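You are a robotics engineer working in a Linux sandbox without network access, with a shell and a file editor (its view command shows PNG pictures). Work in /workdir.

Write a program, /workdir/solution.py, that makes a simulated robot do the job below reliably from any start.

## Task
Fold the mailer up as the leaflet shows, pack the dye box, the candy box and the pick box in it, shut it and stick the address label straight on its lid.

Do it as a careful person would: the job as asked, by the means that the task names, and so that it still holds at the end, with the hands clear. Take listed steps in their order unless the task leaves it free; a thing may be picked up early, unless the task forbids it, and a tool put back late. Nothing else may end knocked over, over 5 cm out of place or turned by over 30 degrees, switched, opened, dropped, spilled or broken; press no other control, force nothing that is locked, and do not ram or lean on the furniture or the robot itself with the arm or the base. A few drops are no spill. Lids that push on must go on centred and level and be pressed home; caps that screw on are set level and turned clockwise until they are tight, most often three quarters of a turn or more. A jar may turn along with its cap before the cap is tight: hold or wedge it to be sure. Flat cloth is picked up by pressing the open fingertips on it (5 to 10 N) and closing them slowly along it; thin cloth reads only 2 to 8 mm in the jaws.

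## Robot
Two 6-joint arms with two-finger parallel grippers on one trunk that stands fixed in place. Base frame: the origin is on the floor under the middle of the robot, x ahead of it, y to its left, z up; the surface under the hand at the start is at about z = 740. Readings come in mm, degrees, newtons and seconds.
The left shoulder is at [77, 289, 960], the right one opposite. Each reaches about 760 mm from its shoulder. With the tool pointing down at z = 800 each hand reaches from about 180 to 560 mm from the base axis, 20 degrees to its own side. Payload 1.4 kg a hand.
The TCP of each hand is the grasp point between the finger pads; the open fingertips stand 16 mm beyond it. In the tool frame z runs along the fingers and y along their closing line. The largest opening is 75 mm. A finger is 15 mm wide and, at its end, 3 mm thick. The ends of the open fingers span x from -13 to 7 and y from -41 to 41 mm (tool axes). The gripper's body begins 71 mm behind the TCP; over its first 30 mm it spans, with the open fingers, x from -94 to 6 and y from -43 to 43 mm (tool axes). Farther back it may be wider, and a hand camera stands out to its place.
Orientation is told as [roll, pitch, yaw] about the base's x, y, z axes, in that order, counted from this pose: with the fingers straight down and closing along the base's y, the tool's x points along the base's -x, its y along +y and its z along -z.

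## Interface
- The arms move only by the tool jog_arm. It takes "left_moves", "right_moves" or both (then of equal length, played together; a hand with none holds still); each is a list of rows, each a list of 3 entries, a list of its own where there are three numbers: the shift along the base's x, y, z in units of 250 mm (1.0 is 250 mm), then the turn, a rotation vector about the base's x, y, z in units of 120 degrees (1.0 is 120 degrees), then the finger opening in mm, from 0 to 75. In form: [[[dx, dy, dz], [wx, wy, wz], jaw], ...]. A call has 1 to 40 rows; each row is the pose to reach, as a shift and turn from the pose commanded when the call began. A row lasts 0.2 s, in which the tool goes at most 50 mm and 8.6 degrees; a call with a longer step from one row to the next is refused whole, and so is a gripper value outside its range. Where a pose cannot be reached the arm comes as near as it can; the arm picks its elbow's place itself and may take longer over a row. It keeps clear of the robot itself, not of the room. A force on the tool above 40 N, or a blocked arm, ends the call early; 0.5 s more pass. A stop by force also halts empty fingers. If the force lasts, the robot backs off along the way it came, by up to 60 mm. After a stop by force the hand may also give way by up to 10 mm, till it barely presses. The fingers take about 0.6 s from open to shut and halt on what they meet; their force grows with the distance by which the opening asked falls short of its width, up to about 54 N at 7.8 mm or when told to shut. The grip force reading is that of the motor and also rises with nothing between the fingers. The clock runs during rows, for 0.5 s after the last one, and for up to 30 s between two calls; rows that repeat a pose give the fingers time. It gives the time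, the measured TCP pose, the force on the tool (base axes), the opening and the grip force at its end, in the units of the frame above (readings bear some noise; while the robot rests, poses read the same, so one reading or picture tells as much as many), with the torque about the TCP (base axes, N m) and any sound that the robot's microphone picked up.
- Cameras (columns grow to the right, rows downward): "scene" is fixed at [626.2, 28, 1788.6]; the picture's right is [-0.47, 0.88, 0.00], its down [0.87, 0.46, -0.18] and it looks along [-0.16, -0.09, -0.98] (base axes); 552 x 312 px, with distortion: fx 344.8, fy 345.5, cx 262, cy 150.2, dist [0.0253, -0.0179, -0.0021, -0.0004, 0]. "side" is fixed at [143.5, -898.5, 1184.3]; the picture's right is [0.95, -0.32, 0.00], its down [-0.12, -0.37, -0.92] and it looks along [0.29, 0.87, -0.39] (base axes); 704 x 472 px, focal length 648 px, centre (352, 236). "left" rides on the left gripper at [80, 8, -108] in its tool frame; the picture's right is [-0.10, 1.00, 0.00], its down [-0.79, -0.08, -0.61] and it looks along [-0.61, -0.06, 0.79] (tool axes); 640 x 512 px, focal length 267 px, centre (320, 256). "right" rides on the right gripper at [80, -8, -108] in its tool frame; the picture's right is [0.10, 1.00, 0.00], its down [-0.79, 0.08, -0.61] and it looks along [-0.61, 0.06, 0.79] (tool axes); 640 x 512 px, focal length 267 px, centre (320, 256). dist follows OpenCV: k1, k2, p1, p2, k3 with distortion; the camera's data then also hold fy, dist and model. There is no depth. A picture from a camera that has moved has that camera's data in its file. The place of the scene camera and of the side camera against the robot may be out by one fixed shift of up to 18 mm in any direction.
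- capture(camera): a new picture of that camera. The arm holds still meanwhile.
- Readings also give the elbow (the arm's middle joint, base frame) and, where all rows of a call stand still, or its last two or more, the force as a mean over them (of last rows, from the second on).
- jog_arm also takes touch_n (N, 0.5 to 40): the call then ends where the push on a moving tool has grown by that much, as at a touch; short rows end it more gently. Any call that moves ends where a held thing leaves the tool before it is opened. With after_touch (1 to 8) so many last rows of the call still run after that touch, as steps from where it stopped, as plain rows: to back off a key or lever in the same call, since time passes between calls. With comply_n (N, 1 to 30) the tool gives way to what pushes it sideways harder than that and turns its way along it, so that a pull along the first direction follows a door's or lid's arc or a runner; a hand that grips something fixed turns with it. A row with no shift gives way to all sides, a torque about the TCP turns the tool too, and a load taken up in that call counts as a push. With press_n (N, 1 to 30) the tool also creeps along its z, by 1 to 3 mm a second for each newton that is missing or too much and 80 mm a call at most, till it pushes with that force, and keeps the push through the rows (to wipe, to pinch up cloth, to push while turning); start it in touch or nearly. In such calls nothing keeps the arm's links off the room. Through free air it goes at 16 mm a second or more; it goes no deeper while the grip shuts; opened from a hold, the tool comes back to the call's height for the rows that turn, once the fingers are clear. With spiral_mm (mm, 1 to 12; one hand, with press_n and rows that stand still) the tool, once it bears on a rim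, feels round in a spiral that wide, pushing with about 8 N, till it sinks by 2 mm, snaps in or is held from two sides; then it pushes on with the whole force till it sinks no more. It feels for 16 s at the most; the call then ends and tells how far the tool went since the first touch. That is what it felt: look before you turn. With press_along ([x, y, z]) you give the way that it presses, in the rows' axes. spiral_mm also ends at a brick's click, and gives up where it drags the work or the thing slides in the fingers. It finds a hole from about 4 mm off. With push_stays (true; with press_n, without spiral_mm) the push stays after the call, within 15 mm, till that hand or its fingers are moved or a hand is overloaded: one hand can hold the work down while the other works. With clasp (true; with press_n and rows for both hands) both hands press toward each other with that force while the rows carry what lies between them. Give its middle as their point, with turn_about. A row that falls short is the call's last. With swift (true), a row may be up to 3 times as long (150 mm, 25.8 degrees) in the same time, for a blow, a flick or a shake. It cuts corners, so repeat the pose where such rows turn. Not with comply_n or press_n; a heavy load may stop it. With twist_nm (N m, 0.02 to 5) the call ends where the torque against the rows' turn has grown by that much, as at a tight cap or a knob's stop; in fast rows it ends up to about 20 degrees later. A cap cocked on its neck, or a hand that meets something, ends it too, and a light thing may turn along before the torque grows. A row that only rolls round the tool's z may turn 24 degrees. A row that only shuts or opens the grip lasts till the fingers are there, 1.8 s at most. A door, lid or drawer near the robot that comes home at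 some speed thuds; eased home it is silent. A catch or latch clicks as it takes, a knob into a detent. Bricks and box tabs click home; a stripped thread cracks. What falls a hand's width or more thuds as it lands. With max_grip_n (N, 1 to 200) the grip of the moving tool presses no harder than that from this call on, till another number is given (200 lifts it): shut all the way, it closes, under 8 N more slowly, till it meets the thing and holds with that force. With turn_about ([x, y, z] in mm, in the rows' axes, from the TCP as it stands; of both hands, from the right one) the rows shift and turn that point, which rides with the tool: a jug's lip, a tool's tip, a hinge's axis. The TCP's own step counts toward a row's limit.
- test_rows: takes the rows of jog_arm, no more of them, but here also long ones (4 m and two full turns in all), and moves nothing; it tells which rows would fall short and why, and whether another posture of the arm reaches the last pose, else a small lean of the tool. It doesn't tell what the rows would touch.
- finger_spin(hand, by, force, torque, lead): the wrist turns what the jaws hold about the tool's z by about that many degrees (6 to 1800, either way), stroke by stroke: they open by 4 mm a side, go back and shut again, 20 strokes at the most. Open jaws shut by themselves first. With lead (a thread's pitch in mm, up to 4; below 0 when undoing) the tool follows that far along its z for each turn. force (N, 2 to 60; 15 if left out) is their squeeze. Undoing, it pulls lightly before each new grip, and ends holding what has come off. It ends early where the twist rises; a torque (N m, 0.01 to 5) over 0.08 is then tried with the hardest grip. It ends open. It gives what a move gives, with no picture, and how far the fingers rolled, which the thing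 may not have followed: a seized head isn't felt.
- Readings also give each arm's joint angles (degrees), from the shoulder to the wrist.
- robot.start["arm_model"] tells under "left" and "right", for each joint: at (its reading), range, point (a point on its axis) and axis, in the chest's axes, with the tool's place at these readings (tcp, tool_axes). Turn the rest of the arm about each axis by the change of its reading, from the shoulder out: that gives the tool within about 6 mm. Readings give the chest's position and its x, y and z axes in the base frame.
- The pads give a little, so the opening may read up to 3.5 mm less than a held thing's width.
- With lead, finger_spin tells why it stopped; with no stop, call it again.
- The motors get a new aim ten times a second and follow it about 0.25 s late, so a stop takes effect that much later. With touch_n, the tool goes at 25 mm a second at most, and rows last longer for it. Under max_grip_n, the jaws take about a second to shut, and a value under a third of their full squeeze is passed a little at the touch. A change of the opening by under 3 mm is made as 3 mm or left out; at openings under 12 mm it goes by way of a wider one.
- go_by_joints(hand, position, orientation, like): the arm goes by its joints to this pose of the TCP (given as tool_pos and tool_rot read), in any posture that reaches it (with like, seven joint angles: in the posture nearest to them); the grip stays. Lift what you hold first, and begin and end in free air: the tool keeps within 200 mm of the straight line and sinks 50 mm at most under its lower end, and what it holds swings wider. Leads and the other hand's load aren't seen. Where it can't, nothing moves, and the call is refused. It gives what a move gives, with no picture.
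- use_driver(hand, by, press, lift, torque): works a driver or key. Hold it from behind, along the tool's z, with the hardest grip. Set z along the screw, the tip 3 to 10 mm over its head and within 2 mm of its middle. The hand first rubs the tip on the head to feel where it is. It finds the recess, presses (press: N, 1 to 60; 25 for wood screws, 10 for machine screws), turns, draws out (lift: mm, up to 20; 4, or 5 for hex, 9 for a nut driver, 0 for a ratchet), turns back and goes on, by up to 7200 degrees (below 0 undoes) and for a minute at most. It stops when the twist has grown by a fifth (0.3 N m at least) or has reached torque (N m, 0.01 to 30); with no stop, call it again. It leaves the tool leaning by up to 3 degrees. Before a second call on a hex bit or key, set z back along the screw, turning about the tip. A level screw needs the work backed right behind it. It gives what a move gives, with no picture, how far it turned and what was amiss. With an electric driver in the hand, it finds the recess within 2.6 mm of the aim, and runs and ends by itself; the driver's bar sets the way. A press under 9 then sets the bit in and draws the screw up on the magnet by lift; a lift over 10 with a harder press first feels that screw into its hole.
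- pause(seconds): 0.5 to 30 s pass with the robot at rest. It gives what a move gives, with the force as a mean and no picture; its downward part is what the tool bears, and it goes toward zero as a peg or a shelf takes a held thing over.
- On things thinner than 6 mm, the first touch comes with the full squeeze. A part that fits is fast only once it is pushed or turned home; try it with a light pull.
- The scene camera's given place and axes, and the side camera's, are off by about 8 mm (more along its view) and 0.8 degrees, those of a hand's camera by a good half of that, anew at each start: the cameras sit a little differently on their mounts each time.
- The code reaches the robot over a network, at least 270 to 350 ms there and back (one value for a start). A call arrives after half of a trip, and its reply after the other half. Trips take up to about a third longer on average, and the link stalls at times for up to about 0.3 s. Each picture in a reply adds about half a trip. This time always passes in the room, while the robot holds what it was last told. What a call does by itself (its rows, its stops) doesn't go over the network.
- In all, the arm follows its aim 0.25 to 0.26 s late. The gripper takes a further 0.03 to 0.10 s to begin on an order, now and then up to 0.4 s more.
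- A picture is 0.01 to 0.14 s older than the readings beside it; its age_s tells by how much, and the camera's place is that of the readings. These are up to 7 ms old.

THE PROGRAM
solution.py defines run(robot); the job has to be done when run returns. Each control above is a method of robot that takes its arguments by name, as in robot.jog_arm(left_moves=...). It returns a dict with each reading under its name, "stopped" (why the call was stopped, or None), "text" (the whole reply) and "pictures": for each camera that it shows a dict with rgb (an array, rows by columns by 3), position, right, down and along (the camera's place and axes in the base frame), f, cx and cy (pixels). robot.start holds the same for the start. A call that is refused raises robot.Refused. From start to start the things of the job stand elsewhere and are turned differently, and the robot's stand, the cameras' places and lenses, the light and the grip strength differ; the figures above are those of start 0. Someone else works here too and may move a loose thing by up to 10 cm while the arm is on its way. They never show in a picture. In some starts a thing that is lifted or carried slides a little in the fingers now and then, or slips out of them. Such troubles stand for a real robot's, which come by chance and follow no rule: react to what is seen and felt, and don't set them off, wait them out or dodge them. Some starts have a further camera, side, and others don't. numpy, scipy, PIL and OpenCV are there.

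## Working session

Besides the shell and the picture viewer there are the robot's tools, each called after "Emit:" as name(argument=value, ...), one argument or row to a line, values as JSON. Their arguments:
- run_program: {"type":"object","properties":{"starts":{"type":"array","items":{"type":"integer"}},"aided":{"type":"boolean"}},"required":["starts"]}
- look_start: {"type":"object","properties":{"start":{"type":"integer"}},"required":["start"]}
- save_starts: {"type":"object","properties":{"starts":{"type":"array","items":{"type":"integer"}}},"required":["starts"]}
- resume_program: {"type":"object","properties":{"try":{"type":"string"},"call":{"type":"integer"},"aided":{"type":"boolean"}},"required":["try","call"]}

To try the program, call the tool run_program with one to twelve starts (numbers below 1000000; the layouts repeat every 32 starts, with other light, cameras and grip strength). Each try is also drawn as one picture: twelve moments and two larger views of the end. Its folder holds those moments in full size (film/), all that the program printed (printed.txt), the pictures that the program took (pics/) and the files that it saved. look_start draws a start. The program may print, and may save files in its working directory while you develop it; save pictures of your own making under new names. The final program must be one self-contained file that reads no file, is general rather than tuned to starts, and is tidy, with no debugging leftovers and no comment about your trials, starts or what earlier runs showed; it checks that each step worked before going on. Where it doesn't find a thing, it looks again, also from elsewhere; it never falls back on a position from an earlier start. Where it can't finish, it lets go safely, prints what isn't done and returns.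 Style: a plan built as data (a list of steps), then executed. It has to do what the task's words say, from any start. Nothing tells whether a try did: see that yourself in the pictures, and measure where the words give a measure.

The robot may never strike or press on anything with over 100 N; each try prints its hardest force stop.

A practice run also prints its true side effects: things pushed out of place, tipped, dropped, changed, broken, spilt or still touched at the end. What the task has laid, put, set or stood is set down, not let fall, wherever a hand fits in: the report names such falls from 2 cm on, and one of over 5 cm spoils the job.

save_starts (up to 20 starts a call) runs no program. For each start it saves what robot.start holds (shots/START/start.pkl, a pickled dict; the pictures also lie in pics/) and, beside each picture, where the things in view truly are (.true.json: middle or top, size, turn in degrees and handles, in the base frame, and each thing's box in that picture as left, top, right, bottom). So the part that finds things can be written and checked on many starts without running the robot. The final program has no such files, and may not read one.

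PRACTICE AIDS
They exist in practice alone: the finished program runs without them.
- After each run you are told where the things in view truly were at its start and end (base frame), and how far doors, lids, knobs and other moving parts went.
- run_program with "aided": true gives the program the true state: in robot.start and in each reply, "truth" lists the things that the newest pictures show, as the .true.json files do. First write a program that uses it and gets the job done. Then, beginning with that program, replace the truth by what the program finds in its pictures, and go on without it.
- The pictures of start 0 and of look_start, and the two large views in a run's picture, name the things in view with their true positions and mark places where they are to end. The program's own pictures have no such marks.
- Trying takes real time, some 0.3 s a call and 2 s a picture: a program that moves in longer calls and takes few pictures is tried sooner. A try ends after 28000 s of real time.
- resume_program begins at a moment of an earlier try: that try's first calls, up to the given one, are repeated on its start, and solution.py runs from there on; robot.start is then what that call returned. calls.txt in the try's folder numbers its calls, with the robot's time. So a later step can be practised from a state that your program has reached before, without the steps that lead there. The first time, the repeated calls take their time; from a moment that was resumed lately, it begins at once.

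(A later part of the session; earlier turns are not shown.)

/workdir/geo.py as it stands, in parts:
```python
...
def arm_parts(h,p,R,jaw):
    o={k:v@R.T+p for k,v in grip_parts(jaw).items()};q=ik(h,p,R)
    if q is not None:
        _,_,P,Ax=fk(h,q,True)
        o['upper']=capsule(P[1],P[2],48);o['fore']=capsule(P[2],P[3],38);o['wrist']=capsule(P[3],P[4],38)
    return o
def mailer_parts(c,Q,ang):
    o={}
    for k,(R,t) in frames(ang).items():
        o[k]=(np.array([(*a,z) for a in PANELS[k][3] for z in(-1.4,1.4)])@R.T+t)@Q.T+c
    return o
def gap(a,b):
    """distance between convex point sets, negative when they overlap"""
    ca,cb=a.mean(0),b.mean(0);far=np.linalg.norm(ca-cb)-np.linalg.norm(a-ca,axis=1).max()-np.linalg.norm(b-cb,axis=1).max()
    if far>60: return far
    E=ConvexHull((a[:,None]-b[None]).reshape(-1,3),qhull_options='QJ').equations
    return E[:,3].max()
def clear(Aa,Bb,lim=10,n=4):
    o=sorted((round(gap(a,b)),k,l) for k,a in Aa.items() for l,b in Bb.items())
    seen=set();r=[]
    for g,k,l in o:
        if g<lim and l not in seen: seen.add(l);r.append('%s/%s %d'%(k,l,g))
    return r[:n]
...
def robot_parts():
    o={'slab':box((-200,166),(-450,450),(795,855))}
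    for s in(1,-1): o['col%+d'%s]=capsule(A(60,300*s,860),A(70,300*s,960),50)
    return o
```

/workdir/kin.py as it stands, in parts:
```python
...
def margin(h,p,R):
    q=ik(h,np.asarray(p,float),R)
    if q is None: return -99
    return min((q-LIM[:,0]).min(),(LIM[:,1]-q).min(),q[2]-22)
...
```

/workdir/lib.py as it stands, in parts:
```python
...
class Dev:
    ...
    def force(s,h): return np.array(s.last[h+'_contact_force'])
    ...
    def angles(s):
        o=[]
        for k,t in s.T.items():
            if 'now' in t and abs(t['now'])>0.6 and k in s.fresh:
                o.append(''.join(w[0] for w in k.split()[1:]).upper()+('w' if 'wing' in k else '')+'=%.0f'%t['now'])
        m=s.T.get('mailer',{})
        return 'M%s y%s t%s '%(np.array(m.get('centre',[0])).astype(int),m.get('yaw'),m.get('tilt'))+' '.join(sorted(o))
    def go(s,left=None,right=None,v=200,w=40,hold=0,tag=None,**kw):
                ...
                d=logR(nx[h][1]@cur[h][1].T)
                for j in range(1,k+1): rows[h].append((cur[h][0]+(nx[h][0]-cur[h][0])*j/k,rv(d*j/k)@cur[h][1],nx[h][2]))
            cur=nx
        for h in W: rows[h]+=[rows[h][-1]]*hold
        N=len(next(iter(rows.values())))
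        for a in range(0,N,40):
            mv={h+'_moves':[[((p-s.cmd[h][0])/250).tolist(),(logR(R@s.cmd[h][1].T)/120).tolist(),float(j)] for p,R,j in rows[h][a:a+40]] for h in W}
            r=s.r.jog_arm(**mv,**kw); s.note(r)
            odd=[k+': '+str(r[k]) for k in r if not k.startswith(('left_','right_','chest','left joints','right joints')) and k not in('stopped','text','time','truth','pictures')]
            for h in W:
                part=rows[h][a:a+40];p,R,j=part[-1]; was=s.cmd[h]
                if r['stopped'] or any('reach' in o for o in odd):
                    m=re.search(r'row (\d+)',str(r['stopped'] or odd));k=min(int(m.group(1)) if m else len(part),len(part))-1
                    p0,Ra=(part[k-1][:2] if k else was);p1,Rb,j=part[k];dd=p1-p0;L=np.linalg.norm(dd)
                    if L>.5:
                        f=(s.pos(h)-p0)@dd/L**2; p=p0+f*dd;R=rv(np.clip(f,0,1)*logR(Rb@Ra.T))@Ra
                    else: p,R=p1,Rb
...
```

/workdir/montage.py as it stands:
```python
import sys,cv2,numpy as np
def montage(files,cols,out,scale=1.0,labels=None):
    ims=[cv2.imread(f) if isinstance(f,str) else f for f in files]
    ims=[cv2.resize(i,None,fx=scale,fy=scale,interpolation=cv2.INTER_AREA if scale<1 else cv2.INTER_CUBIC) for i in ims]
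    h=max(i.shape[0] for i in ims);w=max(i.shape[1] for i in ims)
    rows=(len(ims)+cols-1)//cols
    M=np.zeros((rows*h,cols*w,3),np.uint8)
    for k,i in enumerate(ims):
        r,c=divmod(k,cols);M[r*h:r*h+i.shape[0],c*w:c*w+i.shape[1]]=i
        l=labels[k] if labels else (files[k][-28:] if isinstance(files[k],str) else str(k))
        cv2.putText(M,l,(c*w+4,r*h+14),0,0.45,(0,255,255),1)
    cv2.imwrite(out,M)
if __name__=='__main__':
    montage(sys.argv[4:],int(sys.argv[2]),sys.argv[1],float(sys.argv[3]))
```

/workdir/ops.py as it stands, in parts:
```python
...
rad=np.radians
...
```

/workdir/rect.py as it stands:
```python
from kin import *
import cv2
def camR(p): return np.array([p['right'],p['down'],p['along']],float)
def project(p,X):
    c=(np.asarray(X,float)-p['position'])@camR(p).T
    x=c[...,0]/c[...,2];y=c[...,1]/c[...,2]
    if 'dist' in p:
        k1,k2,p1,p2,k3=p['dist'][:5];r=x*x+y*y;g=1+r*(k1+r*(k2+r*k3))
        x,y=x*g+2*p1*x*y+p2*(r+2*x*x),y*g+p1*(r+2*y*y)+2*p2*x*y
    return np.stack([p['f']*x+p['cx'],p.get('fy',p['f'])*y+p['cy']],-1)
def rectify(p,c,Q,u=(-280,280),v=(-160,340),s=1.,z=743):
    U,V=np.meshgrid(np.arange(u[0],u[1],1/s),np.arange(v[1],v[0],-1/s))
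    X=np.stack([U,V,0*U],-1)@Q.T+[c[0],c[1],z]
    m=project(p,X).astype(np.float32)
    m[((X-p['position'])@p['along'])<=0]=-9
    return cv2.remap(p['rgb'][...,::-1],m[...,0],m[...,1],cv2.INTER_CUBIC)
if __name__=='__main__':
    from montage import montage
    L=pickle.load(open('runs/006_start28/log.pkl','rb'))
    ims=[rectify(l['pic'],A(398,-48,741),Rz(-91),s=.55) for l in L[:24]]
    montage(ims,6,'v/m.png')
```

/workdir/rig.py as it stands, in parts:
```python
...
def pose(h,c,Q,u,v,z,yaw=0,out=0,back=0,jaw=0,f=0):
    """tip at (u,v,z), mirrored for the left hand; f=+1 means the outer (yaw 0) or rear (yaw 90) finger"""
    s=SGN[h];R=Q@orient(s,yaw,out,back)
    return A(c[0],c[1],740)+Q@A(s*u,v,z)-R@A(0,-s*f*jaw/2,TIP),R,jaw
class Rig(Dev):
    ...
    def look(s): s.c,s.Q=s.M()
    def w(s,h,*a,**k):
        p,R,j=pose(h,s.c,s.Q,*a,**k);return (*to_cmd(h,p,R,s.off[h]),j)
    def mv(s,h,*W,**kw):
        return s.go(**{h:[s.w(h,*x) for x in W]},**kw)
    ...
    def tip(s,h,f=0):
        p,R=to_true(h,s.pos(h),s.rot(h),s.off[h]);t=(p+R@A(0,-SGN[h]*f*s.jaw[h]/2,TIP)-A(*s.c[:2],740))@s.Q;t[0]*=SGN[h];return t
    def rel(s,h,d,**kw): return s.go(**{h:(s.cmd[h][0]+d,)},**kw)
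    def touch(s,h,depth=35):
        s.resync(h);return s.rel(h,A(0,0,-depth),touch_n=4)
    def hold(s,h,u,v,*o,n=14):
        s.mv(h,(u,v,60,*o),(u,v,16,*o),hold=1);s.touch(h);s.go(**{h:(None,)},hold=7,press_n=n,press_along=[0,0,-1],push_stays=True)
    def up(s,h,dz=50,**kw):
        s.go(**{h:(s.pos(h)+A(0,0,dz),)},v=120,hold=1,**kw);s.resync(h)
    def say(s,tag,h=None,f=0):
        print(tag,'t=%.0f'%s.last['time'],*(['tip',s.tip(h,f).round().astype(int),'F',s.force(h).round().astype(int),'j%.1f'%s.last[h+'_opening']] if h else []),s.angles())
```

Emit:
resume_program(
  try="030_start28",
  call=5,
  aided=true,
)

```text
start 28: the program ran to its end; ended at 49 s after 37 calls; force stops 0; side effects: pk box is still touched; pk box left side is still touched; picture: runs/031_start28/film.png
truly, at the start (base frame, mm): mailer middle [398.0, -48.0, 741.0], turned -91.0 degrees; dye box middle [297.0, 176.0, 748.0], turned -103.0 degrees; mailer inside top [402.0, -48.0, 743.0], turned -91.0 degrees; candy box middle [419.0, 259.0, 748.0], turned -114.0 degrees; pick box middle [312.0, -389.0, 748.0], turned 175.0 degrees; address label middle [557.0, -285.0, 815.0], turned -121.0 degrees; mailer left front ear middle [308.0, 79.0, 741.0], turned to -0.0 degrees (shut 90.0, open 0.0); mailer right front ear middle [303.0, -173.0, 741.0], turned to -0.0 degrees (shut 90.0, open 0.0); mailer right outer wall middle [396.0, -187.0, 741.0], turned to -0.0 degrees (shut 90.0, open 0.0); mailer right wall top middle [395.0, -225.0, 741.0], turned to 0.0 degrees (shut 90.0, open 0.0); mailer left wall top middle [401.0, 128.0, 741.0], turned to 0.0 degrees (shut 90.0, open 0.0); mailer left outer wall middle [400.0, 90.0, 741.0], turned to -0.0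 degrees (shut 90.0, open 0.0); mailer right inner wall middle [395.0, -263.0, 741.0], turned to 0.0 degrees (shut 90.0, open 0.0); mailer left inner wall middle [402.0, 166.0, 741.0], turned to 0.0 degrees (shut 90.0, open 0.0); mailer right back ear middle [489.0, -176.0, 741.0], turned to 0.0 degrees (shut 90.0, open 0.0); mailer front wall middle [304.0, -47.0, 741.0], turned to 0.0 degrees (shut 90.0, open 0.0)
truly, at the end (base frame, mm): mailer middle [404.0, -50.0, 742.0], turned -89.0 degrees; dye box middle [297.0, 176.0, 748.0], turned -103.0 degrees; mailer inside top [408.0, -50.0, 743.0], turned -89.0 degrees; candy box middle [419.0, 259.0, 748.0], turned -114.0 degrees; pick box middle [312.0, -389.0, 748.0], turned 175.0 degrees; address label middle [557.0, -285.0, 815.0], turned -121.0 degrees; mailer left outer wall middle [400.0, 88.0, 741.0], turned to -0.0 degrees (shut 90.0, open 0.0); mailer left back ear middle [493.0, 78.0, 742.0], turned to 0.1 degrees (shut 90.0, open 0.0); mailer left wall top middle [400.0, 126.0, 741.0], turned to 0.2 degrees (shut 90.0, open 0.0); mailer front wall middle [310.0, -52.0, 742.0], turned to 0.4 degrees (shut 90.0, open 0.0); mailer right front ear middle [314.0, -179.0, 742.0], turned to 0.0 degrees (shut 90.0, open 0.0); mailer left inner wall middle [399.0, 164.0, 742.0], turned to -0.0 degrees (shut 90.0, open 0.0); mailer left front ear middle [308.0, 74.0, 742.0], turned to 0.0 degrees (shut 90.0, open 0.0); mailer back wall middle [498.0, -48.0, 741.0], turned to 0.0 degrees (shut 90.0, open 0.0); mailer left lid wing middle [587.0, 72.0, 742.0], turned to 0.0 degrees (shut 90.0, open 0.0); mailer right outer wall middle [407.0, -189.0, 742.0], turned to -0.0 degrees (shut 90.0, open 0.0)
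truly, parts that move: mailer left front ear turns from 90 (shut) to 0 (open) degrees: -0 at the start, -0 to -0 on the way, 0 at the end; mailer right front ear turns from 90 (shut) to 0 (open) degrees: -0 at the start, -0 to -0 on the way, 0 at the end; mailer right outer wall turns from 90 (shut) to 0 (open) degrees: -0 at the start, -0 to -0 on the way, -0 at the end; mailer right wall top turns from 90 (shut) to 0 (open) degrees: 0 at the start, 0 to 0 on the way, -0 at the end; mailer left wall top turns from 90 (shut) to 0 (open) degrees: 0 at the start, 0 to 0.2 on the way, 0.2 at the end; mailer left outer wall turns from 90 (shut) to 0 (open) degrees: -0 at the start, -0 to -0 on the way, -0 at the end; mailer right inner wall turns from 90 (shut) to 0 (open) degrees: 0 at the start, 0 to 0 on the way, -0 at the end; mailer left inner wall turns from 90 (shut) to 0 (open) degrees: 0 at the start, 0 to 0 on the way, -0 at the end
-1 [  51.6 -129.2    1.6] [-5. -0.  4.] edge -0.0 [399.0, -49.0, 741.0] -91.0 0 [ 48.7  31.6 119.4  30.1  87.2 -40.4]
1 [  51.3 -129.2    2.1] [-3.  0.  0.] edge -0.0 [399.0, -49.0, 741.0] -91.0 0 [ 48.7  31.5 119.4  30.2  87.2 -40.4]
2 [  51.4 -128.9    2.1] [-4. -1.  0.] edge -0.0 [399.0, -49.0, 742.0] -91.0 0 [ 48.7  31.5 119.4  30.2  87.2 -40.5]
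3 [  51.5 -128.8    2.4] [-5. -1. -2.] edge 0.2 [399.0, -49.0, 742.0] -91.0 0 [ 48.6  31.4 119.3  30.3  87.2 -40.6]
4 [  51.5 -128.5    3.1] [-2.  1. -3.] edge 0.7 [399.0, -49.0, 742.0] -91.0 0 [ 48.6  31.3 119.3  30.4  87.3 -40.6]
5 [  51.6 -128.3    3.5] [-2.  1. -3.] edge 1.2 [399.0, -49.0, 742.0] -90.0 0 [ 48.6  31.2 119.2  30.5  87.3 -40.6]
6 [  51.7 -128.2    3.8] [-2. -0. -3.] edge 1.5 [399.0, -49.0, 742.0] -90.0 0 [ 48.6  31.2 119.2  30.6  87.4 -40.6]
8 [  51.8 -128.     6.4] [-4.  0. -3.] edge 3.9 [399.0, -49.0, 742.0] -90.0 0 [ 48.6  30.8 119.2  31.   87.4 -40.7]
10 [  52.  -127.7    7.9] [-2.  0. -3.] edge 5.7 [399.0, -49.0, 742.0] -90.0 0 [ 48.6  30.4 119.2  31.3  87.5 -40.7]
-1 [  55.6 -126.2    1.7] [-8. -3.  1.] edge 0.8 [403.0, -50.0, 741.0] -89.0 0 [ 47.2  32.  118.7  31.3  87.4 -42.7]
1 [  55.7 -125.7    2.4] [-5.  0. -2.] edge 1.0 [403.0, -50.0, 742.0] -89.0 0 [ 47.2  31.9 118.7  31.4  87.4 -42.7]
2 [  55.9 -125.5    2.8] [-6.  1. -2.] edge 1.3 [403.0, -50.0, 742.0] -89.0 0 [ 47.1  31.9 118.6  31.6  87.4 -42.8]
3 [  55.9 -125.4    2.8] [-3.  1. -3.] edge 1.5 [403.0, -50.0, 742.0] -89.0 0 [ 47.1  31.9 118.6  31.6  87.4 -42.8]
4 [  55.8 -125.2    3.7] [-4.  0. -3.] edge 2.4 [403.0, -50.0, 742.0] -89.0 0 [ 47.1  31.7 118.6  31.8  87.4 -42.9]
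5 [  56.  -125.1    4.9] [-3.  1. -2.] edge 3.4 [403.0, -50.0, 742.0] -89.0 0 [ 47.1  31.5 118.6  31.9  87.4 -42.9]
6 [  56.1 -124.9    5.6] [-3. -0. -3.] edge 4.0 [403.0, -50.0, 742.0] -89.0 0 [ 47.1  31.4 118.5  32.1  87.4 -42.9]
8 [  55.9 -124.5    7.8] [-4.  1. -5.] edge 6.3 [403.0, -50.0, 742.0] -89.0 0 [ 47.   31.  118.4  32.5  87.5 -43. ]
10 [  55.4 -121.8   11. ] [-1.  0. -2.] edge 0.5 [404.0, -50.0, 742.0] -89.0 0 [ 47.1  30.5 118.3  32.6  88.  -43.2]
```

```bash
cd /workdir; python3 - <<'E'
from vis import *
from montage import montage
L=pickle.load(open('runs/031_start28/log.pkl','rb'))
ims=[]
for l in L:
    if l['cam']=='right':
        p=l['pic'];t=np.array(l['read']['right_tool_pos'])+16*rpy(l['read']['right_tool_rot'])[:,2]
        x,y=project(p,t).astype(int);ims.append(cv2.resize(p['rgb'][y-40:y+30,x-45:x+45,::-1],None,fx=5,fy=5,interpolation=cv2.INTER_CUBIC))
montage(ims,3,'v/m.png')
E
```

```text
(no output)
```

View /workdir/v/m.png

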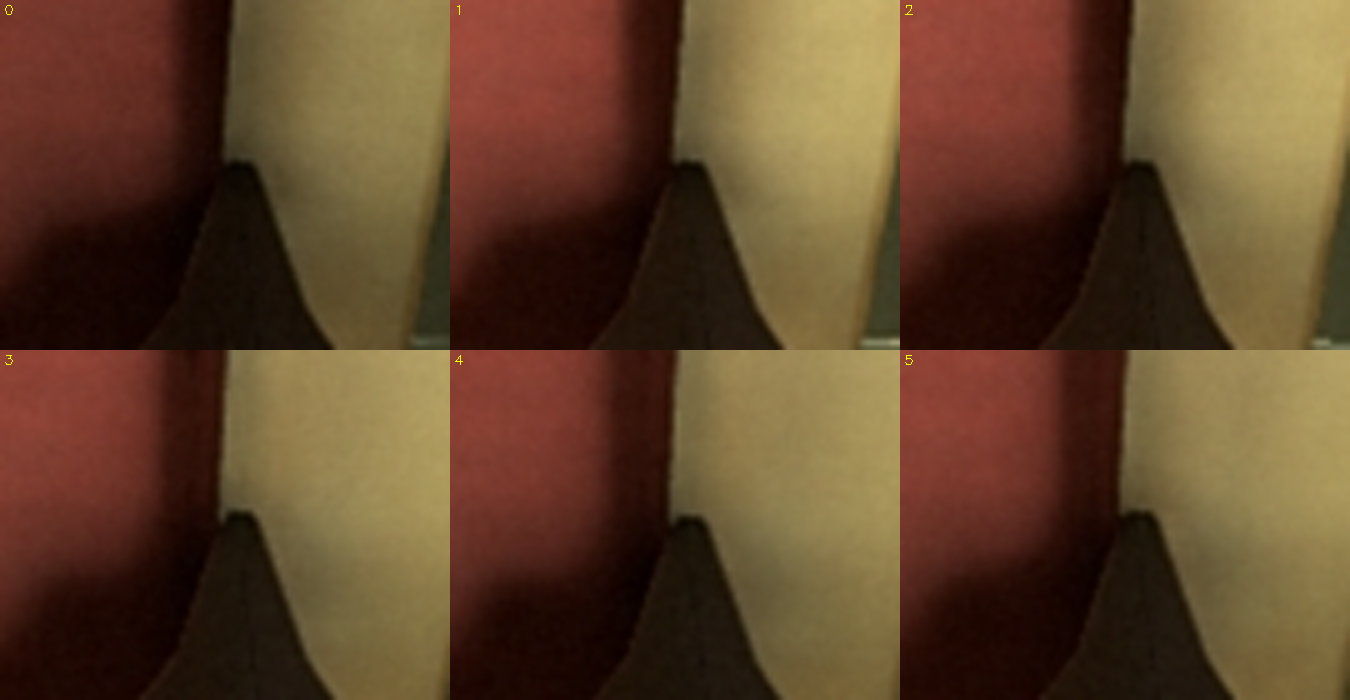

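```bash
cd /workdir; python3 - <<'E'
import json,glob
for s in range(32):
    o={}
    for f in glob.glob(f'shots/{s}/pics/*.true.json'):
        for t in json.load(open(f))['things']:
            if abs(t.get('now',0))>0.05:o[t['name'][7:]]=t['now']
    if o:print(s,o)
E
for r in 020 021 022 023 024 025 026 027; do echo == $r; head -c 1500 runs/${r}_start28/printed.txt; done
```

```text
== 020
touch t=12 r p[ 393 -300  755] e[-2  0  0] F[-1  0  2] | M[398 -49 741] y-91.0 t0 
edge t=16 r p[ 393 -294  756] e[ -2 -12   1] F[-2 -6  1] | M[398 -49 741] y-91.0 t0 
lift t=18 r p[ 394 -294  768] e[-1 -7 -2] F[ 0 -4 -2] | M[398 -49 741] y-91.0 t0 RIW=2 ROW=2 RWT=3
lift t=20 r p[ 394 -292  782] e[-1 -8 -1] F[ 0 -4 -2] | M[398 -49 741] y-91.0 t0 RIW=6 ROW=4 RWT=6
lift t=21 r p[ 394 -287  795] e[-1 -9 -1] F[ 0 -5 -2] | M[398 -49 741] y-91.0 t0 RIW=9 ROW=7 RWT=9
lift t=24 r p[ 394 -281  808] e[ -1 -10  -1] F[-1 -5 -1] | M[398 -49 741] y-91.0 t0 RIW=12 ROW=9 RWT=13
lift t=25 r p[ 394 -274  820] e[-1 -7 -2] F[ 1 -4 -1] | M[398 -49 741] y-91.0 t0 RIW=15 ROW=11 RWT=18
lift t=27 r p[ 394 -261  831] e[-1 -5 -2] F[ 0 -3 -2] | M[398 -49 741] y-91.0 t0 RIW=15 ROW=11 RWT=32
lift t=29 r p[ 395 -247  839] e[-1 -3 -2] F[ 0 -2 -1] | M[398 -49 741] y-91.0 t0 RIW=15 ROW=11 RWT=44
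lift t=30 r p[ 395 -231  846] e[-1 -3 -1] F[ 0 -2 -1] | M[398 -49 741] y-91.0 t0 RIW=15 ROW=13 RWT=55
lift t=32 r p[ 398 -206  851] e[ 1 -1  3] F[-5 -1  1] | M[398 -49 741] y-91.0 t0 RIW=-2 RWT=26
lift t=34 r p[ 398 -184  851] e[ 1 -3  5] F[-5 -3  0] | M[398 -49 741] y-91.0 t0 RIW=-2 RWT=26
lift t=36 r p[ 399 -161  850] e[ 2 -1  4] F[-4 -1  1] | M[398 -49 741] y-91.0 t0 RIW=-2 RWT=26
lift t=38 r p[ 399 -137  844] e[ 1 -3  5] F[-4 -3  0] | M[398 -49 741] y-91.0 t0 RWT=26
lift t=40 r p[ 398 -113  836] e[ 0 -2  6] F[-4 -3  0] | M[398 -49 741] y-91.0 t0 RWT=26
lift t=41 r p[397 -92 824] e[-2 -2  6] F[-4 -2  1] | M[398 -49== 021
touch t=12 r p[ 394 -304  755] e[-1  0  0] F[-3  0  0] | M[398 -52 741] y-91.0 t0 
edge t=16 r p[ 394 -298  756] e[ -1 -12   0] F[ 1 -6  0] | M[398 -53 741] y-91.0 t0 
M[398 -53 741] y-91.0 t0 RIW=14 ROW=12 RWT=56
rel t=32 r p[ 395 -262  883] e[ 0  3 -2] F[ 0  0 -1] | M[398 -53 741] y-91.0 t0 RIW=-2 RWT=24
under t=39 r p[ 414 -277  780] e[-2  1 -3] F[ 4 -3 -2] | M[398 -54 741] y-91.0 t0 RIW=4 ROW=4 RWT=35
under t=41 r p[ 411 -244  781] e[ -4 -10  -2] F[ -4 -22   6] | M[398 -54 742] y-91.0 t0 RIW=5 ROW=14 RWT=41
push135 t=44 r p[ 410 -217  782] e[ -5 -18  -6] F[  2 -28  12] | M[398 -52 741] y-91.0 t0 RIW=2 ROW=34 RWT=29
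  back t=47 r p[ 410 -223  781] e[-6  4  3] F[-8  0  6] | M[398 -52 742] y-91.0 t0 RIW=1 ROW=34 RWT=25
push118 t=50 r p[ 412 -170  805] e[-4  6  4] F[ 2 -2  4] | M[398 -52 741] y-91.0 t0 RIW=-11 ROW=99 RWT=-31
  back t=53 r p[ 411 -210  799] e[-5 17 21] F[-10   7  20] | M[399 -53 741] y-90.0 t0 RIW=-1 ROW=59 RWT=-4
push103 t=57 r p[ 416 -151  810] e[-3  8  2] F[-1  0  2] | M[399 -54 741] y-90.0 t0 RIW=-9 ROW=114 RWT=-31
  back t=60 r p[ 413 -209  801] e[-7 19 23] F[-11   7  20] | M[400 -54 741] y-90.0 t0 RIW=-1 ROW=61 RWT=-9
push85 t=65 r p[ 420 -136  810] e[0 4 2] F[-4 -2  1] | M[400 -54 741] y-90.0 t0 RIW=-1 ROW=115 RWT=-16
  back t=68 r p[ 417 -207  800] e[-3 22 22] F[-10  10  18] | M[400 -54 741] y-90.0 t0 RIW=1 ROW=64 RWT=-10
push65 t=73 r p[ 421 -115  804] e[1 4 0] F[-4 -4  1] | M[400 -55 741] y-90.0 t0 ROW=133 RWT=-21
  back t=77 r p[ 418 -206  800] e[-2== 022
64.7 7.4
[297.0, 175.0, 748.0]
hold t=26 tip [ 1 18  0] F [ 3  3 10] j49.9 M[398 -48 741] y-91.0 t0 
dragged t=29 tip [-19 -45   3] F [6 1 8] j49.9 M[357 -36 741] y-92.0 t0 
   ! None ['left hand out of reach, approached as far as the arm can: row 17 (row 17: the arm would meet the other arm; short by 7.0 mm and 5.0 degrees)']
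hold t=41 tip [194  -7  -1] F [-2 -3 20] j69.9 M[357 -36 742] y-92.0 t0 
   ! None ['right hand out of reach, approached as far as the arm can: row 3 (row 3: the arm would meet the other arm; short by 14.0 mm and 8.0 degrees)']
under t=42 tip [  1 -32  84] F [ 3  5 -2] j0.0 M[357 -36 742] y-92.0 t0 
   ! None ['right hand out of reach, approached as far as the arm can: row 1 (row 1: the arm would meet the other arm; short by 8.0 mm and 6.0 degrees)']
lifted t=44 tip [  2 -31  84] F [ 2  3 -1] j0.0 M[357 -36 742] y-92.0 t0 
   ! None ['right hand out of reach, approached as far as the arm can: row 1 (row 1: the arm would meet the other arm; short by 9.0 mm and 8.0 degrees)']
at 90 t=45 tip [  2 -31  84] F [ 3  4 -1] j0.0 M[357 -36 742] y-92.0 t0 
   ! None ['right hand out of reach, approached as far as the arm can: row 1 (row 1: the arm would meet the other arm; short by 6.0 mm and 8.0 degrees)']
   back t=46 M[357 -36 742] y-92.0 t0 
   ! None ['right hand out of reach, approached as far as the arm can: row 1 (row 1: the arm would meet the other arm; short by 8.0 mm and 8.0 degrees)']
at 120 t=47 tip [  2 -31  84] F [2 3 0] j0.0 M[357 -36 742] y-92.0 t== 023
every row is in reach
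every row is in reach
every row is in reach
== 024
drag t=11 tip [2 8 2] F [6 0 8] j69.9 M[383 -35 741] y-91.0 t0 
drag t=20 tip [14 24  1] F [ 7 -1  9] j69.9 M[379 -32 741] y-92.0 t0 
drag t=29 tip [17 26  1] F [ 6 -1 10] j69.9 M[379 -31 741] y-92.0 t0 
hold t=41 tip [162  31  -2] F [-1  1 18] j70.2 M[379 -31 742] y-92.0 t0 
 touch t=45 tip [  80 -136    1] F [2 2 3] j0.0 M[379 -31 742] y-92.0 t0 
 edge t=47 tip [  82 -128    1] F [-5 -1  1] j0.0 M[381 -32 742] y-91.0 t0 
 top t=53 tip [ 77 -94  59] F [-2 -1  0] j0.0 M[381 -32 742] y-91.0 t0 
 free t=55 M[381 -32 742] y-91.0 t0 
front over t=62 tip [ 77 -20  31] F [-2 -2  1] j50.2 M[381 -32 742] y-91.0 t0 
front rest t=65 M[381 -32 742] y-91.0 t0 
ear over t=74 tip [ 70 -40  41] F [-1 -2  1] j0.0 M[381 -32 742] y-91.0 t0 
ear rest t=77 M[381 -32 742] y-91.0 t0 
 touch t=83 tip [255  -1  -3] F [3 1 0] j0.0 M[381 -32 742] y-91.0 t0 
 edge t=85 tip [250  -2  -3] F [-4 -5  2] j0.0 M[381 -32 742] y-91.0 t0 
 top t=91 tip [216  -2  54] F [ 0  0 -1] j0.0 M[381 -32 742] y-91.0 t0 RIW=-1 RWT=6
 free t=92 M[381 -32 742] y-91.0 t0 RIW=-1 RWT=6
== 025
(90, 0, -10, 0, 0) [-128.    2.] | v-128 z3 F-4 a1 | v-127 z5 F-3 a2 | v-127 z8 F-3 a2 | v-126 z14 F-0 a1 [382.0, -32.0, 743.0] -91.0
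rest t=54 M[382 -32 742] y-91.0 t0 FW=1 LBE=1 LFE=1 LLWw=1
(90, 0, 0, 0, 0) [-127.    1.] | v-127 z3 F-3 a1 | v-127 z5 F-2 a1 | v-127 z9 F-2 a2 | v-126 z14 F-2 a4 | v-125 z19 F-3 a4 | v-123 z29 F-4 a6 | v-120 z36 F-4 a6 | v-106 z46 F0 a0 [390.0, -35.0, 742.0] -88.0
rest t=72 M[390 -35 742] y-88.0 t0 LBE=1 LLWw=1
(90, 0, 8, 50, -1) [-128.    1.] | v-126 z2 F-2 a0 | v-126 z4 F-1 a1 | v-126 z8 F-1 a2 | v-126 z12 F-3 a2 | v-125 z18 F-2 a3 | v-121 z28 F0 a1 [393.0, -35.0, 742.0] -87.0
rest t=87 M[393 -35 742] y-87.0 t0 LBE=1 LFE=1 LLWw=1
(90, 0, 15, 0, 0) [-130.    2.] | v-129 z3 F-2 a0 | v-129 z4 F-2 a0 | v-129 z8 F-2 a1 | v-129 z12 F-3 a2 | v-127 z18 F-4 a3 | v-115 z30 F-0 a1 [395.0, -36.0, 742.0] -87.0
rest t=101 M[395 -36 742] y-87.0 t0 FW=1 LBE=1 LFE=1 LLWw=1
== 026
drag t=11 tip [-4 -3  2] F [ 7 -1  9] j69.9 M[375 -30 741] y-92.0 t0 
drag t=20 tip [19 26  1] F [ 6  1 10] j69.9 M[374 -30 741] y-92.0 t0 
drag t=30 tip [18 24  1] F [ 7  0 11] j69.9 M[373 -30 741] y-92.0 t0 
hold t=42 tip [122  37  -2] F [ 1  3 16] j70.2 M[373 -30 741] y-92.0 t0 
 touch t=46 tip [  89 -138  -19] F [0 0 2] j0.0 M[373 -30 741] y-92.0 t0 
 edge t=51 tip [  92 -133  -18] F [-2  0 -5] j0.0 M[374 -31 741] y-91.0 t0 
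 top t=57 tip [ 87 -89  39] F [-1  0 -2] j0.0 M[375 -32 741] y-91.0 t0 FW=1
 free t=58 M[375 -32 741] y-91.0 t0 FW=1
front over t=65 tip [ 87 -17  32] F [-3 -1  0] j50.2 M[375 -32 741] y-91.0 t0 
front rest t=68 M[375 -32 741] y-91.0 t0 FW=1
ear over t=77 tip [ 70 -40  41] F [-2 -2  1] j0.0 M[375 -32 741] y-91.0 t0 FW=1
ear rest t=81 M[375 -32 741] y-91.0 t0 
 touch t=87 tip [256  -1  -3] F [3 1 4] j0.0 M[375 -32 741] y-91.0 t0 
 edge t=91 tip [249   0   0] F [ 2 -5 -3] j0.0 M[375 -32 741] y-91.0 t0 RWT=1
 top t=96 tip [213  -1  55] F [ 0 -1 -3] j0.0 M[375 -32 741] y-91.0 t0 RWT=6
 free t=98 M[375 -32 741] y-91.0 t0 RWT=6
== 027
(0, 0, 0, 0, 0) 5.5 -1.7 [152.1  -0.2] | a5 r-3.6 e1.5 F-3 | a12 r-3.5 e2.0 F-2 | a17 r-3.3 e2.6 F-3 | a22 r-3.6 e3.0 F-3 | a27 r-3.0 e3.7 F-3 | a34 r-2.4 e4.2 F-2 | a42 r-2.0 e4.8 F-4 | a50 r-2.0 e4.5 F-4
rest 21.3
flat 10.5
```

```bash
cd /workdir; cat > chk.py <<'E'
from geo import *
from rig import pose
def P(h,c,*a,Q=Rz(-90)): return pose(h,c,Q,*a)
def parts(h,c,*a,Q=Rz(-90)):
    p,R,j=pose(h,c,Q,*a);return arm_parts(h,p,R,j)
def chk(c,L=None,R=None,ang={},lim=6,Q=Rz(-90),skip=()):
    c=A(c[0],c[1],741.4);o=[];M=mailer_parts(c,Q,ang);M={k:v for k,v in M.items() if k not in skip};G={}
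    for h,a in(('left',L),('right',R)):
        if a is None: continue
        p,Rr,j=pose(h,c,Q,*a);G[h]=arm_parts(h,p,Rr,j)
        o.append('%s m%d %s %s'%(h[0],margin(h,p,Rr),clear(G[h],M,lim),clear({k:v for k,v in G[h].items() if k not in('upper',)},robot_parts(),25,2) or ''))
    if len(G)==2:o.append('gap %s'%clear(G['left'],G['right'],200,1))
    return ' | '.join(o)
E
python3 - <<'E'
from chk import *
for H in((-10,48,3,90,0,0,0),(-10,48,3,90,0,-12,0),(10,48,3,90,15,-10,0),(10,48,3,60,15,-10,0),(0,48,3,120,15,0,0)):
  print(H)
  for th,b in((0,0),(40,10),(60,20),(90,30)):
    t=np.radians(th)
    print('  ',th,chk((380,0),H,(30,-61-69.5*np.cos(t),69.5*np.sin(t)-(8 if th else 0),90,0,b,0),dict(back=48,front=th,bearL=80,bearR=80),skip=('base','front')))
E
```

```text
(-10, 48, 3, 90, 0, 0, 0)
   0 l m25 ['f2+1/bearR 0']  | r m54 []  | gap ['fore/fore 17']
   40 l m25 ['f2+1/bearR 0']  | r m55 []  | gap ['fore/wrist 18']
   60 l m25 ['f2+1/bearR 0']  | r m59 []  | gap ['fore/wrist 31']
   90 l m25 ['f2+1/bearR 0']  | r m59 []  | gap ['fore/wrist 34']
(-10, 48, 3, 90, 0, -12, 0)
   0 l m-99 ['f2+1/bearR -2', 'body/lid 5', 'body/wingR 5']  | r m54 []  | gap ['f2-1/body 62']
   40 l m-99 ['f2+1/bearR -2', 'body/lid 5', 'body/wingR 5']  | r m55 []  | gap ['f3-1/f2-1 61']
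   60 l m-99 ['f2+1/bearR -2', 'body/lid 5', 'body/wingR 5']  | r m59 []  | gap ['f2-1/f0-1 61']
   90 l m-99 ['f2+1/bearR -2', 'body/lid 5', 'body/wingR 5']  | r m59 []  | gap ['f1-1/f2+1 60']
(10, 48, 3, 90, 15, -10, 0)
   0 l m31 ['body/back 5', 'body/lid 5']  | r m54 []  | gap ['f3-1/body 61']
   40 l m31 ['body/back 5', 'body/lid 5']  | r m55 []  | gap ['f2+1/f2-1 60']
   60 l m31 ['body/back 5', 'body/lid 5']  | r m59 []  | gap ['motor/f2-1 61']
   90 l m31 ['body/back 5', 'body/lid 5']  | r m59 []  | gap ['f1+1/f1-1 62']
(10, 48, 3, 60, 15, -10, 0)
   0 l m26 ['body/lid -19', 'f2+1/back 0']  | r m54 []  | gap ['f2-1/f2-1 65']
   40 l m26 ['body/lid -19', 'f2+1/back 0']  | r m55 []  | gap ['f2-1/f2-1 60']
   60 l m26 ['body/lid -19', 'f2+1/back 0']  | r m59 []  | gap ['body/f2-1 61']
   90 l m26 ['body/lid -19', 'f2+1/back 0']  | r m59 []  | gap ['body/f0+1 61']
(0, 48, 3, 120, 15, 0, 0)
   0 l m38 ['f0+1/back 5']  | r m54 []  | gap ['fore/fore 47']
   40 l m38 ['f0+1/back 5']  | r m55 []  | gap ['body/body 48']
   60 l m38 ['f0+1/back 5']  | r m59 []  | gap ['body/body 43']
   90 l m38 ['f0+1/back 5']  | r m59 []  | gap ['body/f0-1 30']
```

```bash
cd /workdir; sed -i 's/if far>60: return far/if far>110: return far/' geo.py; python3 - <<'E'
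from chk import *
for phi,xc in((0,400),(0,360),(30,400),(45,345)):
 for H,o in(((0,45,3,90,20,0,0),10),((0,45,3,60,20,0,0),0),((0,45,3,90,0,0,0),0)):
  print(phi,xc,H,o)
  for th,b in((0,5),(60,20)):
    t=np.radians(th)
    print('  ',th,chk((xc,0),H,(30,-61-69.5*np.cos(t),69.5*np.sin(t)-(8 if th else 0),90,o,b,0),dict(front=th),skip=('base','front'),Q=Rz(-90+phi)))
E
```

```text
0 400 (0, 45, 3, 90, 20, 0, 0) 10
   0 l m50 []  | r m54 []  | gap ['fore/fore 95']
   60 l m50 []  | r m52 []  | gap ['body/body 81']
0 400 (0, 45, 3, 60, 20, 0, 0) 0
   0 l m46 []  | r m57 []  | gap ['fore/fore 78']
   60 l m46 []  | r m59 []  | gap ['fore/wrist 77']
0 400 (0, 45, 3, 90, 0, 0, 0) 0
   0 l m22 []  | r m57 []  | gap ['fore/fore 25']
   60 l m22 []  | r m59 []  | gap ['fore/wrist 28']
0 360 (0, 45, 3, 90, 20, 0, 0) 10
   0 l m57 []  | r m49 [] ['body/slab 12'] | gap ['body/body 96']
   60 l m57 []  | r m47 []  | gap ['body/body 81']
0 360 (0, 45, 3, 60, 20, 0, 0) 0
   0 l m54 []  | r m59 [] ['body/slab 12'] | gap ['cam/body 88']
   60 l m54 []  | r m58 []  | gap ['cam/body 79']
0 360 (0, 45, 3, 90, 0, 0, 0) 0
   0 l m32 []  | r m59 [] ['body/slab 12'] | gap ['fore/fore 46']
   60 l m32 []  | r m58 []  | gap ['fore/wrist 44']
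30 400 (0, 45, 3, 90, 20, 0, 0) 10
   0 l m63 []  | r m42 []  | gap ['body/body 96']
   60 l m63 []  | r m41 []  | gap ['body/body 81']
30 400 (0, 45, 3, 60, 20, 0, 0) 0
   0 l m61 []  | r m47 []  | gap ['cam/body 88']
   60 l m61 []  | r m44 []  | gap ['cam/body 79']
30 400 (0, 45, 3, 90, 0, 0, 0) 0
   0 l m25 []  | r m47 []  | gap ['fore/wrist 89']
   60 l m25 []  | r m44 []  | gap ['body/body 81']
45 345 (0, 45, 3, 90, 20, 0, 0) 10
   0 l m66 []  | r m26 [] ['body/slab 16'] | gap ['body/body 96']
   60 l m66 []  | r m28 []  | gap ['body/body 81']
45 345 (0, 45, 3, 60, 20, 0, 0) 0
   0 l m66 []  | r m33 [] ['body/slab 5'] | gap ['cam/body 88']
   60 l m66 []  | r m32 [] ['body/slab 17'] | gap ['cam/body 79']
45 345 (0, 45, 3, 90, 0, 0, 0) 0
   0 l m38 []  | r m33 [] ['body/slab 5'] | gap ['body/body 96']
   60 l m38 []  | r m32 [] ['body/slab 17'] | gap ['body/body 81']
```

```bash
cd /workdir; cat > solution.py <<'E'
import sys; sys.path.insert(0,'/workdir')
from ops import *
def run(robot):
    d=Rig(robot);d.look()
    d.mv('right',(160,-100,160,60));d.mv('left',(60,45,150,90,20))
    d.hold('left',-15,45,90,20,0,0,n=20);d.cap('side');d.look();d.say('hold','left');h='right';L=69.5
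    at=lambda r,z:(30,-59-r,z)
    for o in((90,0,0,0,0),(90,0,6,0,0),(90,0,15,50,-1)):
      for I,v in((18,20),(26,20),(34,20)):
        d.look();f=o[4];t0=2*(f==0)
        d.mv(h,(*at(L+9,40),*o),(*at(L+8,12),*o),hold=2);d.touch(h);w=d.tip(h,f);z0=w[2]
        d.mv(h,(*at(L+t0-I,z0-.5),*o),v=25,hold=2)
        w1=d.tip(h,f);F=d.force(h)
        d.mv(h,(*at(L+t0-I,z0+15),*o),v=v,hold=1);w2=d.tip(h,f);a=d.T['mailer front wall']['now']
        print(o[1:4],I,v,'z0 %.1f v0 %.0f | edge v%.1f z%.1f F%.0f,%.0f | up v%.1f z%.1f F%.0f edge %.1f'%(z0,w[1]+t0,w1[1]+t0,w1[2],F[0],F[2],w2[1]+t0,w2[2],d.force(h)[0],L*np.sin(rad(a))),d.angles()[:25])
        d.mv(h,(*at(L+12,z0+14),*o),v=40)
E
```

```text
(no output)
```

Emit:
run_program(
  starts=[28],
  aided=true,
)

```text
start 28: the program ran to its end; ended at 97 s after 51 calls; force stops 1, the hardest at 40 N; side effects: pk box is still touched; picture: runs/032_start28/film.png
truly, at the start (base frame, mm): mailer middle [398.0, -48.0, 741.0], turned -91.0 degrees; dye box middle [297.0, 176.0, 748.0], turned -103.0 degrees; mailer inside top [402.0, -48.0, 743.0], turned -91.0 degrees; candy box middle [419.0, 259.0, 748.0], turned -114.0 degrees; pick box middle [312.0, -389.0, 748.0], turned 175.0 degrees; address label middle [557.0, -285.0, 815.0], turned -121.0 degrees; mailer left front ear middle [308.0, 79.0, 741.0], turned to -0.0 degrees (shut 90.0, open 0.0); mailer right front ear middle [303.0, -173.0, 741.0], turned to -0.0 degrees (shut 90.0, open 0.0); mailer right outer wall middle [396.0, -187.0, 741.0], turned to -0.0 degrees (shut 90.0, open 0.0); mailer right wall top middle [395.0, -225.0, 741.0], turned to 0.0 degrees (shut 90.0, open 0.0); mailer left wall top middle [401.0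, 128.0, 741.0], turned to 0.0 degrees (shut 90.0, open 0.0); mailer left outer wall middle [400.0, 90.0, 741.0], turned to -0.0 degrees (shut 90.0, open 0.0); mailer right inner wall middle [395.0, -263.0, 741.0], turned to 0.0 degrees (shut 90.0, open 0.0); mailer left inner wall middle [402.0, 166.0, 741.0], turned to 0.0 degrees (shut 90.0, open 0.0); mailer right back ear middle [489.0, -176.0, 741.0], turned to 0.0 degrees (shut 90.0, open 0.0); mailer front wall middle [304.0, -47.0, 741.0], turned to 0.0 degrees (shut 90.0, open 0.0)
truly, at the end (base frame, mm): mailer middle [441.0, -57.0, 741.0], turned -84.0 degrees; dye box middle [297.0, 176.0, 748.0], turned -103.0 degrees; mailer inside top [445.0, -57.0, 743.0], turned -84.0 degrees; candy box middle [419.0, 259.0, 748.0], turned -114.0 degrees; pick box middle [312.0, -389.0, 748.0], turned 175.0 degrees; address label middle [557.0, -285.0, 815.0], turned -121.0 degrees; mailer front wall middle [348.0, -68.0, 742.0], turned to 0.4 degrees (shut 90.0, open 0.0); mailer back wall middle [535.0, -47.0, 741.0], turned to -0.0 degrees (shut 90.0, open 0.0); mailer right front ear middle [363.0, -193.0, 742.0], turned to 0.0 degrees (shut 90.0, open 0.0); mailer right outer wall middle [457.0, -195.0, 742.0], turned to 0.0 degrees (shut 90.0, open 0.0); mailer right back ear middle [547.0, -172.0, 742.0], turned to 0.1 degrees (shut 90.0, open 0.0); mailer left outer wall middle [426.0, 81.0, 742.0], turned to 0.0 degrees (shut 90.0, open 0.0); mailer left back ear middle [519.0, 79.0, 742.0], turned to 0.0 degrees (shut 90.0, open 0.0); mailer left front ear middle [335.0, 58.0, 742.0], turned to 0.0 degrees (shut 90.0, open 0.0); mailer right wall top middle [461.0, -233.0, 742.0], turned to -0.0 degrees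 (shut 90.0, open 0.0); mailer lid middle [626.0, -36.0, 741.0], turned to 0.0 degrees (shut 90.0, open 0.0)
truly, parts that move: mailer left front ear turns from 90 (shut) to 0 (open) degrees: -0 at the start, -0 to -0 on the way, 0 at the end; mailer right front ear turns from 90 (shut) to 0 (open) degrees: -0 at the start, -0 to -0 on the way, 0 at the end; mailer right outer wall turns from 90 (shut) to 0 (open) degrees: -0 at the start, -0 to 0.2 on the way, 0 at the end; mailer right wall top turns from 90 (shut) to 0 (open) degrees: 0 at the start, 0 to 0 on the way, -0 at the end; mailer left wall top turns from 90 (shut) to 0 (open) degrees: 0 at the start, 0 to 0 on the way, 0 at the end; mailer left outer wall turns from 90 (shut) to 0 (open) degrees: -0 at the start, -0 to 0.5 on the way, 0 at the end; mailer right inner wall turns from 90 (shut) to 0 (open) degrees: 0 at the start, 0 to 0 on the way, 0 at the end; mailer left inner wall turns from 90 (shut) to 0 (open) degrees: 0 at the start, 0 to 0 on the way, 0 at the end
53 741] y-88.0 t0 
(0, 6, 0) 26 20 z0 1.4 v0 -136 | edge v-127.3 z1.2 F-11,10 | up v-125.2 z12.1 F-7 edge 9.3 M[409 -53 742] y-88.0 t0 
   ! stopped in row 10 (left hand): the force on the tool passed its limit at 40 N (the reading ['stops so far: 1, the hardest at 40 N']
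   ! None ['stops so far: 1, the hardest at 40 N']
(0, 6, 0) 34 20 z0 1.7 v0 -133 | edge v-125.3 z1.0 F1,0 | up v-114.3 z17.0 F-7 edge 6.8 M[421 -56 744] y-86.0 t3 
   ! None ['stops so far: 1, the hardest at 40 N']
   ! None ['stops so far: 1, the hardest at 40 N']
   ! None ['stops so far: 1, the hardest at 40 N']
   ! None ['right hand out of reach, approached as far as the arm can: row 3 (row 3: the arm would meet the other arm; short by 4.0 mm and 0.0 degrees)', 'stops so far: 1, the hardest at 40 N']
(0, 15, 50) 18 20 z0 1.1 v0 -144 | edge v-117.1 z4.3 F-3,2 | up v-116.6 z8.6 F1 edge 0.6 M[431 -57 741] y-85.0 t0 
   ! None ['stops so far: 1, the hardest at 40 N']
   ! None ['right hand out of reach, approached as far as the arm can: row 1 (row 1: the arm would meet the other arm; short by 9.0 mm and 0.0 degrees)', 'stops so far: 1, the hardest at 40 N']
   ! None ['stops so far: 1, the hardest at 40 N']
   ! None ['right hand out of reach, approached as far as the arm can: row 6 (row 6: the arm would meet the other arm; short by 7.0 mm and 0.0 degrees)', 'stops so far: 1, the hardest at 40 N']
   ! None ['right hand out of reach, approached as far as the arm can: row 1 (row 1: the arm would meet the other arm; short by 3.0 mm and 0.0 degrees)', 'stops so far: 1, the hardest at 40 N']
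(0, 15, 50) 26 20 z0 3.2 v0 -146 | edge v-120.8 z7.2 F-3,1 | up v-120.8 z7.2 F-3 edge 0.6 M[431 -57 741] y-85.0 t0 
   ! None ['stops so far: 1, the hardest at 40 N']
   ! None ['right hand out of reach, approached as far as the arm can: row 1 (row 1: the arm would meet the other arm; short by 8.0 mm and 0.0 degrees)', 'stops so far: 1, the hardest at 40 N']
   ! None ['right hand out of reach, approached as far as the arm can: row 6 (row 6: the arm would meet the other arm; short by 3.0 mm and 0.0 degrees)', 'stops so far: 1, the hardest at 40 N']
   ! None ['right hand out of reach, approached as far as the arm can: row 1 (row 1: the arm would meet the other arm; short by 4.0 mm and 0.0 degrees)', 'stops so far: 1, the hardest at 40 N']
(0, 15, 50) 34 20 z0 1.0 v0 -144 | edge v-118.1 z3.0 F-3,2 | up v-118.0 z3.1 F-3 edge 0.5 M[441 -57 742] y-84.0 t0 
   ! None ['stops so far: 1, the hardest at 40 N']
```

```bash
cd /workdir; grep -v '  !' runs/032_start28/printed.txt | head -8; sed -i "s/if not k.startswith(('left_','right_','chest','left joints','right joints'))/if not k.startswith(('left_','right_','chest','left joints','right joints','stops so'))/" lib.py
```

```text
hold t=12 tip [-15  42   1] F [-3  2 22] j0.0 M[398 -48 741] y-91.0 t0 
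(0, 0, 0) 18 20 z0 1.4 v0 -138 | edge v-127.2 z0.8 F-8,4 | up v-125.4 z12.6 F-3 edge 10.0 M[399 -49 742] y-91.0 t0 
(0, 0, 0) 26 20 z0 1.2 v0 -134 | edge v-124.8 z1.5 F-8,4 | up v-122.7 z11.9 F-5 edge 9.3 M[402 -51 742] y-90.0 t0 
(0, 0, 0) 34 20 z0 1.0 v0 -136 | edge v-120.0 z1.0 F-9,2 | up v-119.2 z8.6 F-5 edge 6.7 M[409 -53 741] y-88.0 t0 
(0, 6, 0) 18 20 z0 4.0 v0 -113 | edge v-112.1 z3.6 F-3,9 | up v-110.4 z14.2 F-0 edge -0.0 M[409 -53 741] y-88.0 t0 
(0, 6, 0) 26 20 z0 1.4 v0 -136 | edge v-127.3 z1.2 F-11,10 | up v-125.2 z12.1 F-7 edge 9.3 M[409 -53 742] y-88.0 t0 
(0, 6, 0) 34 20 z0 1.7 v0 -133 | edge v-125.3 z1.0 F1,0 | up v-114.3 z17.0 F-7 edge 6.8 M[421 -56 744] y-86.0 t3 
(0, 15, 50) 18 20 z0 1.1 v0 -144 | edge v-117.1 z4.3 F-3,2 | up v-116.6 z8.6 F1 edge 0.6 M[431 -57 741] y-85.0 t0 
```

```bash
cd /workdir; cat > ops.py <<'E'
from rig import *
rad=np.radians
def cs(a): return A(np.cos(rad(a)),np.sin(rad(a)))
def other(h): return 'left' if h=='right' else 'right'
def drag(d,h,goal,yaw=-90):
    for k in range(3):
        d.look();e=A(*goal,0)-A(*d.c[:2],0)
        if np.linalg.norm(e)<8: break
        d.hold(h,20,30,0,0,0,70,n=6);d.rel(h,e*(1+12/np.linalg.norm(e)),v=40,hold=2,press_n=6,press_along=[0,0,-1]);d.say('drag',h);d.up(h,30)
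    d.look()
def lift(d,h,at,L,top,o,I=18,I1=8):
    """at(r,z) gives the tip place r out from the hinge; the edge is carried up by friction; o(angle) is the tool's turn"""
    d.mv(h,(*at(L+10,70),*o(0)),(*at(L+10,14),*o(0)),hold=2);d.touch(h);z0=d.tip(h)[2]
    d.mv(h,(*at(L+2-I,z0-.5),*o(0)),v=25,hold=2);d.say(' edge',h)
    W=[]
    for a in np.linspace(0,top,10):
        i=np.interp(a,[12,45],[I,I1]);c,s=cs(a);W.append((*at(L*c+2-i,z0+L*s-np.interp(a,[25,60],[0,10])),*o(a)))
    d.mv(h,*W,v=25,hold=1);d.say(' top',h)
    c,s=cs(top);d.mv(h,(*at(L*cs(top*.4)[0]+15,L*s+10),*o(top)),v=80,hold=1);d.say(' free')
def hold_base(d,h,v=38): d.hold(h,122,v,0,-1.5,0,70,n=16);d.say('hold',h)
def front_lift(d):
    d.mv('right',(160,-100,160,60));d.mv('left',(60,45,150,90,20))
    d.hold('left',-15,45,90,20,0,0,n=18);d.cap('side');d.look()
    lift(d,'right',lambda r,z:(30,-59-r,z),69.5,70,lambda a:(90,0,a/3),I=22)
    d.mv('right',(100,-130,130,90));d.up('left',100)
def front_over(d):
    h='right';o=(90,15,0,0,0)
    d.mv(h,(88,-135,80,*o),(88,-135,25,*o),hold=1)
    d.mv(h,*[(88,v,z,*o) for v,z in((-118,28),(-103,38),(-80,46),(-60,48),(-40,46),(-19,32))],v=50,hold=4);d.say('front over',h,-1)
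    d.mv(h,(88,-45,55,*o),(88,-85,60,*o),(88,-90,110,*o),v=80,hold=1);d.say('front rest')
def front_ear(d,h):
    W=[(100+r*np.cos(rad(a)),-63+r*np.sin(rad(a)),z,y) for a,r,z,y in((-50,55,42,-30),(-10,38,42,-30),(30,36,42,-20),(60,36,42,-10),(90,36,42,0),(120,36,42,15),(140,36,42,30))]
    d.mv(h,(*W[0][:2],110,W[0][3]),W[0]);d.mv(h,*W[1:],v=50,hold=3);d.say('ear over',h)
    d.mv(h,W[4],W[3],(*W[3][:2],110,0),v=80,hold=1);d.say('ear rest')
def side_lift(d,h):
    d.mv(h,(256,0,110));lift(d,h,lambda r,z:(173.3+r,0,z),74,80,lambda a:(0,a/5,0),I=18)
E
cat > solution.py <<'E'
import sys; sys.path.insert(0,'/workdir')
from ops import *
def run(robot):
    d=Rig(robot);d.look()
    front_lift(d);hold_base(d,'left');d.cap('side');d.look()
    front_over(d);d.cap('side');d.look()
    front_ear(d,'right');d.cap('side');d.look()
    side_lift(d,'right');d.cap('side')
E
```

```text
(no output)
```

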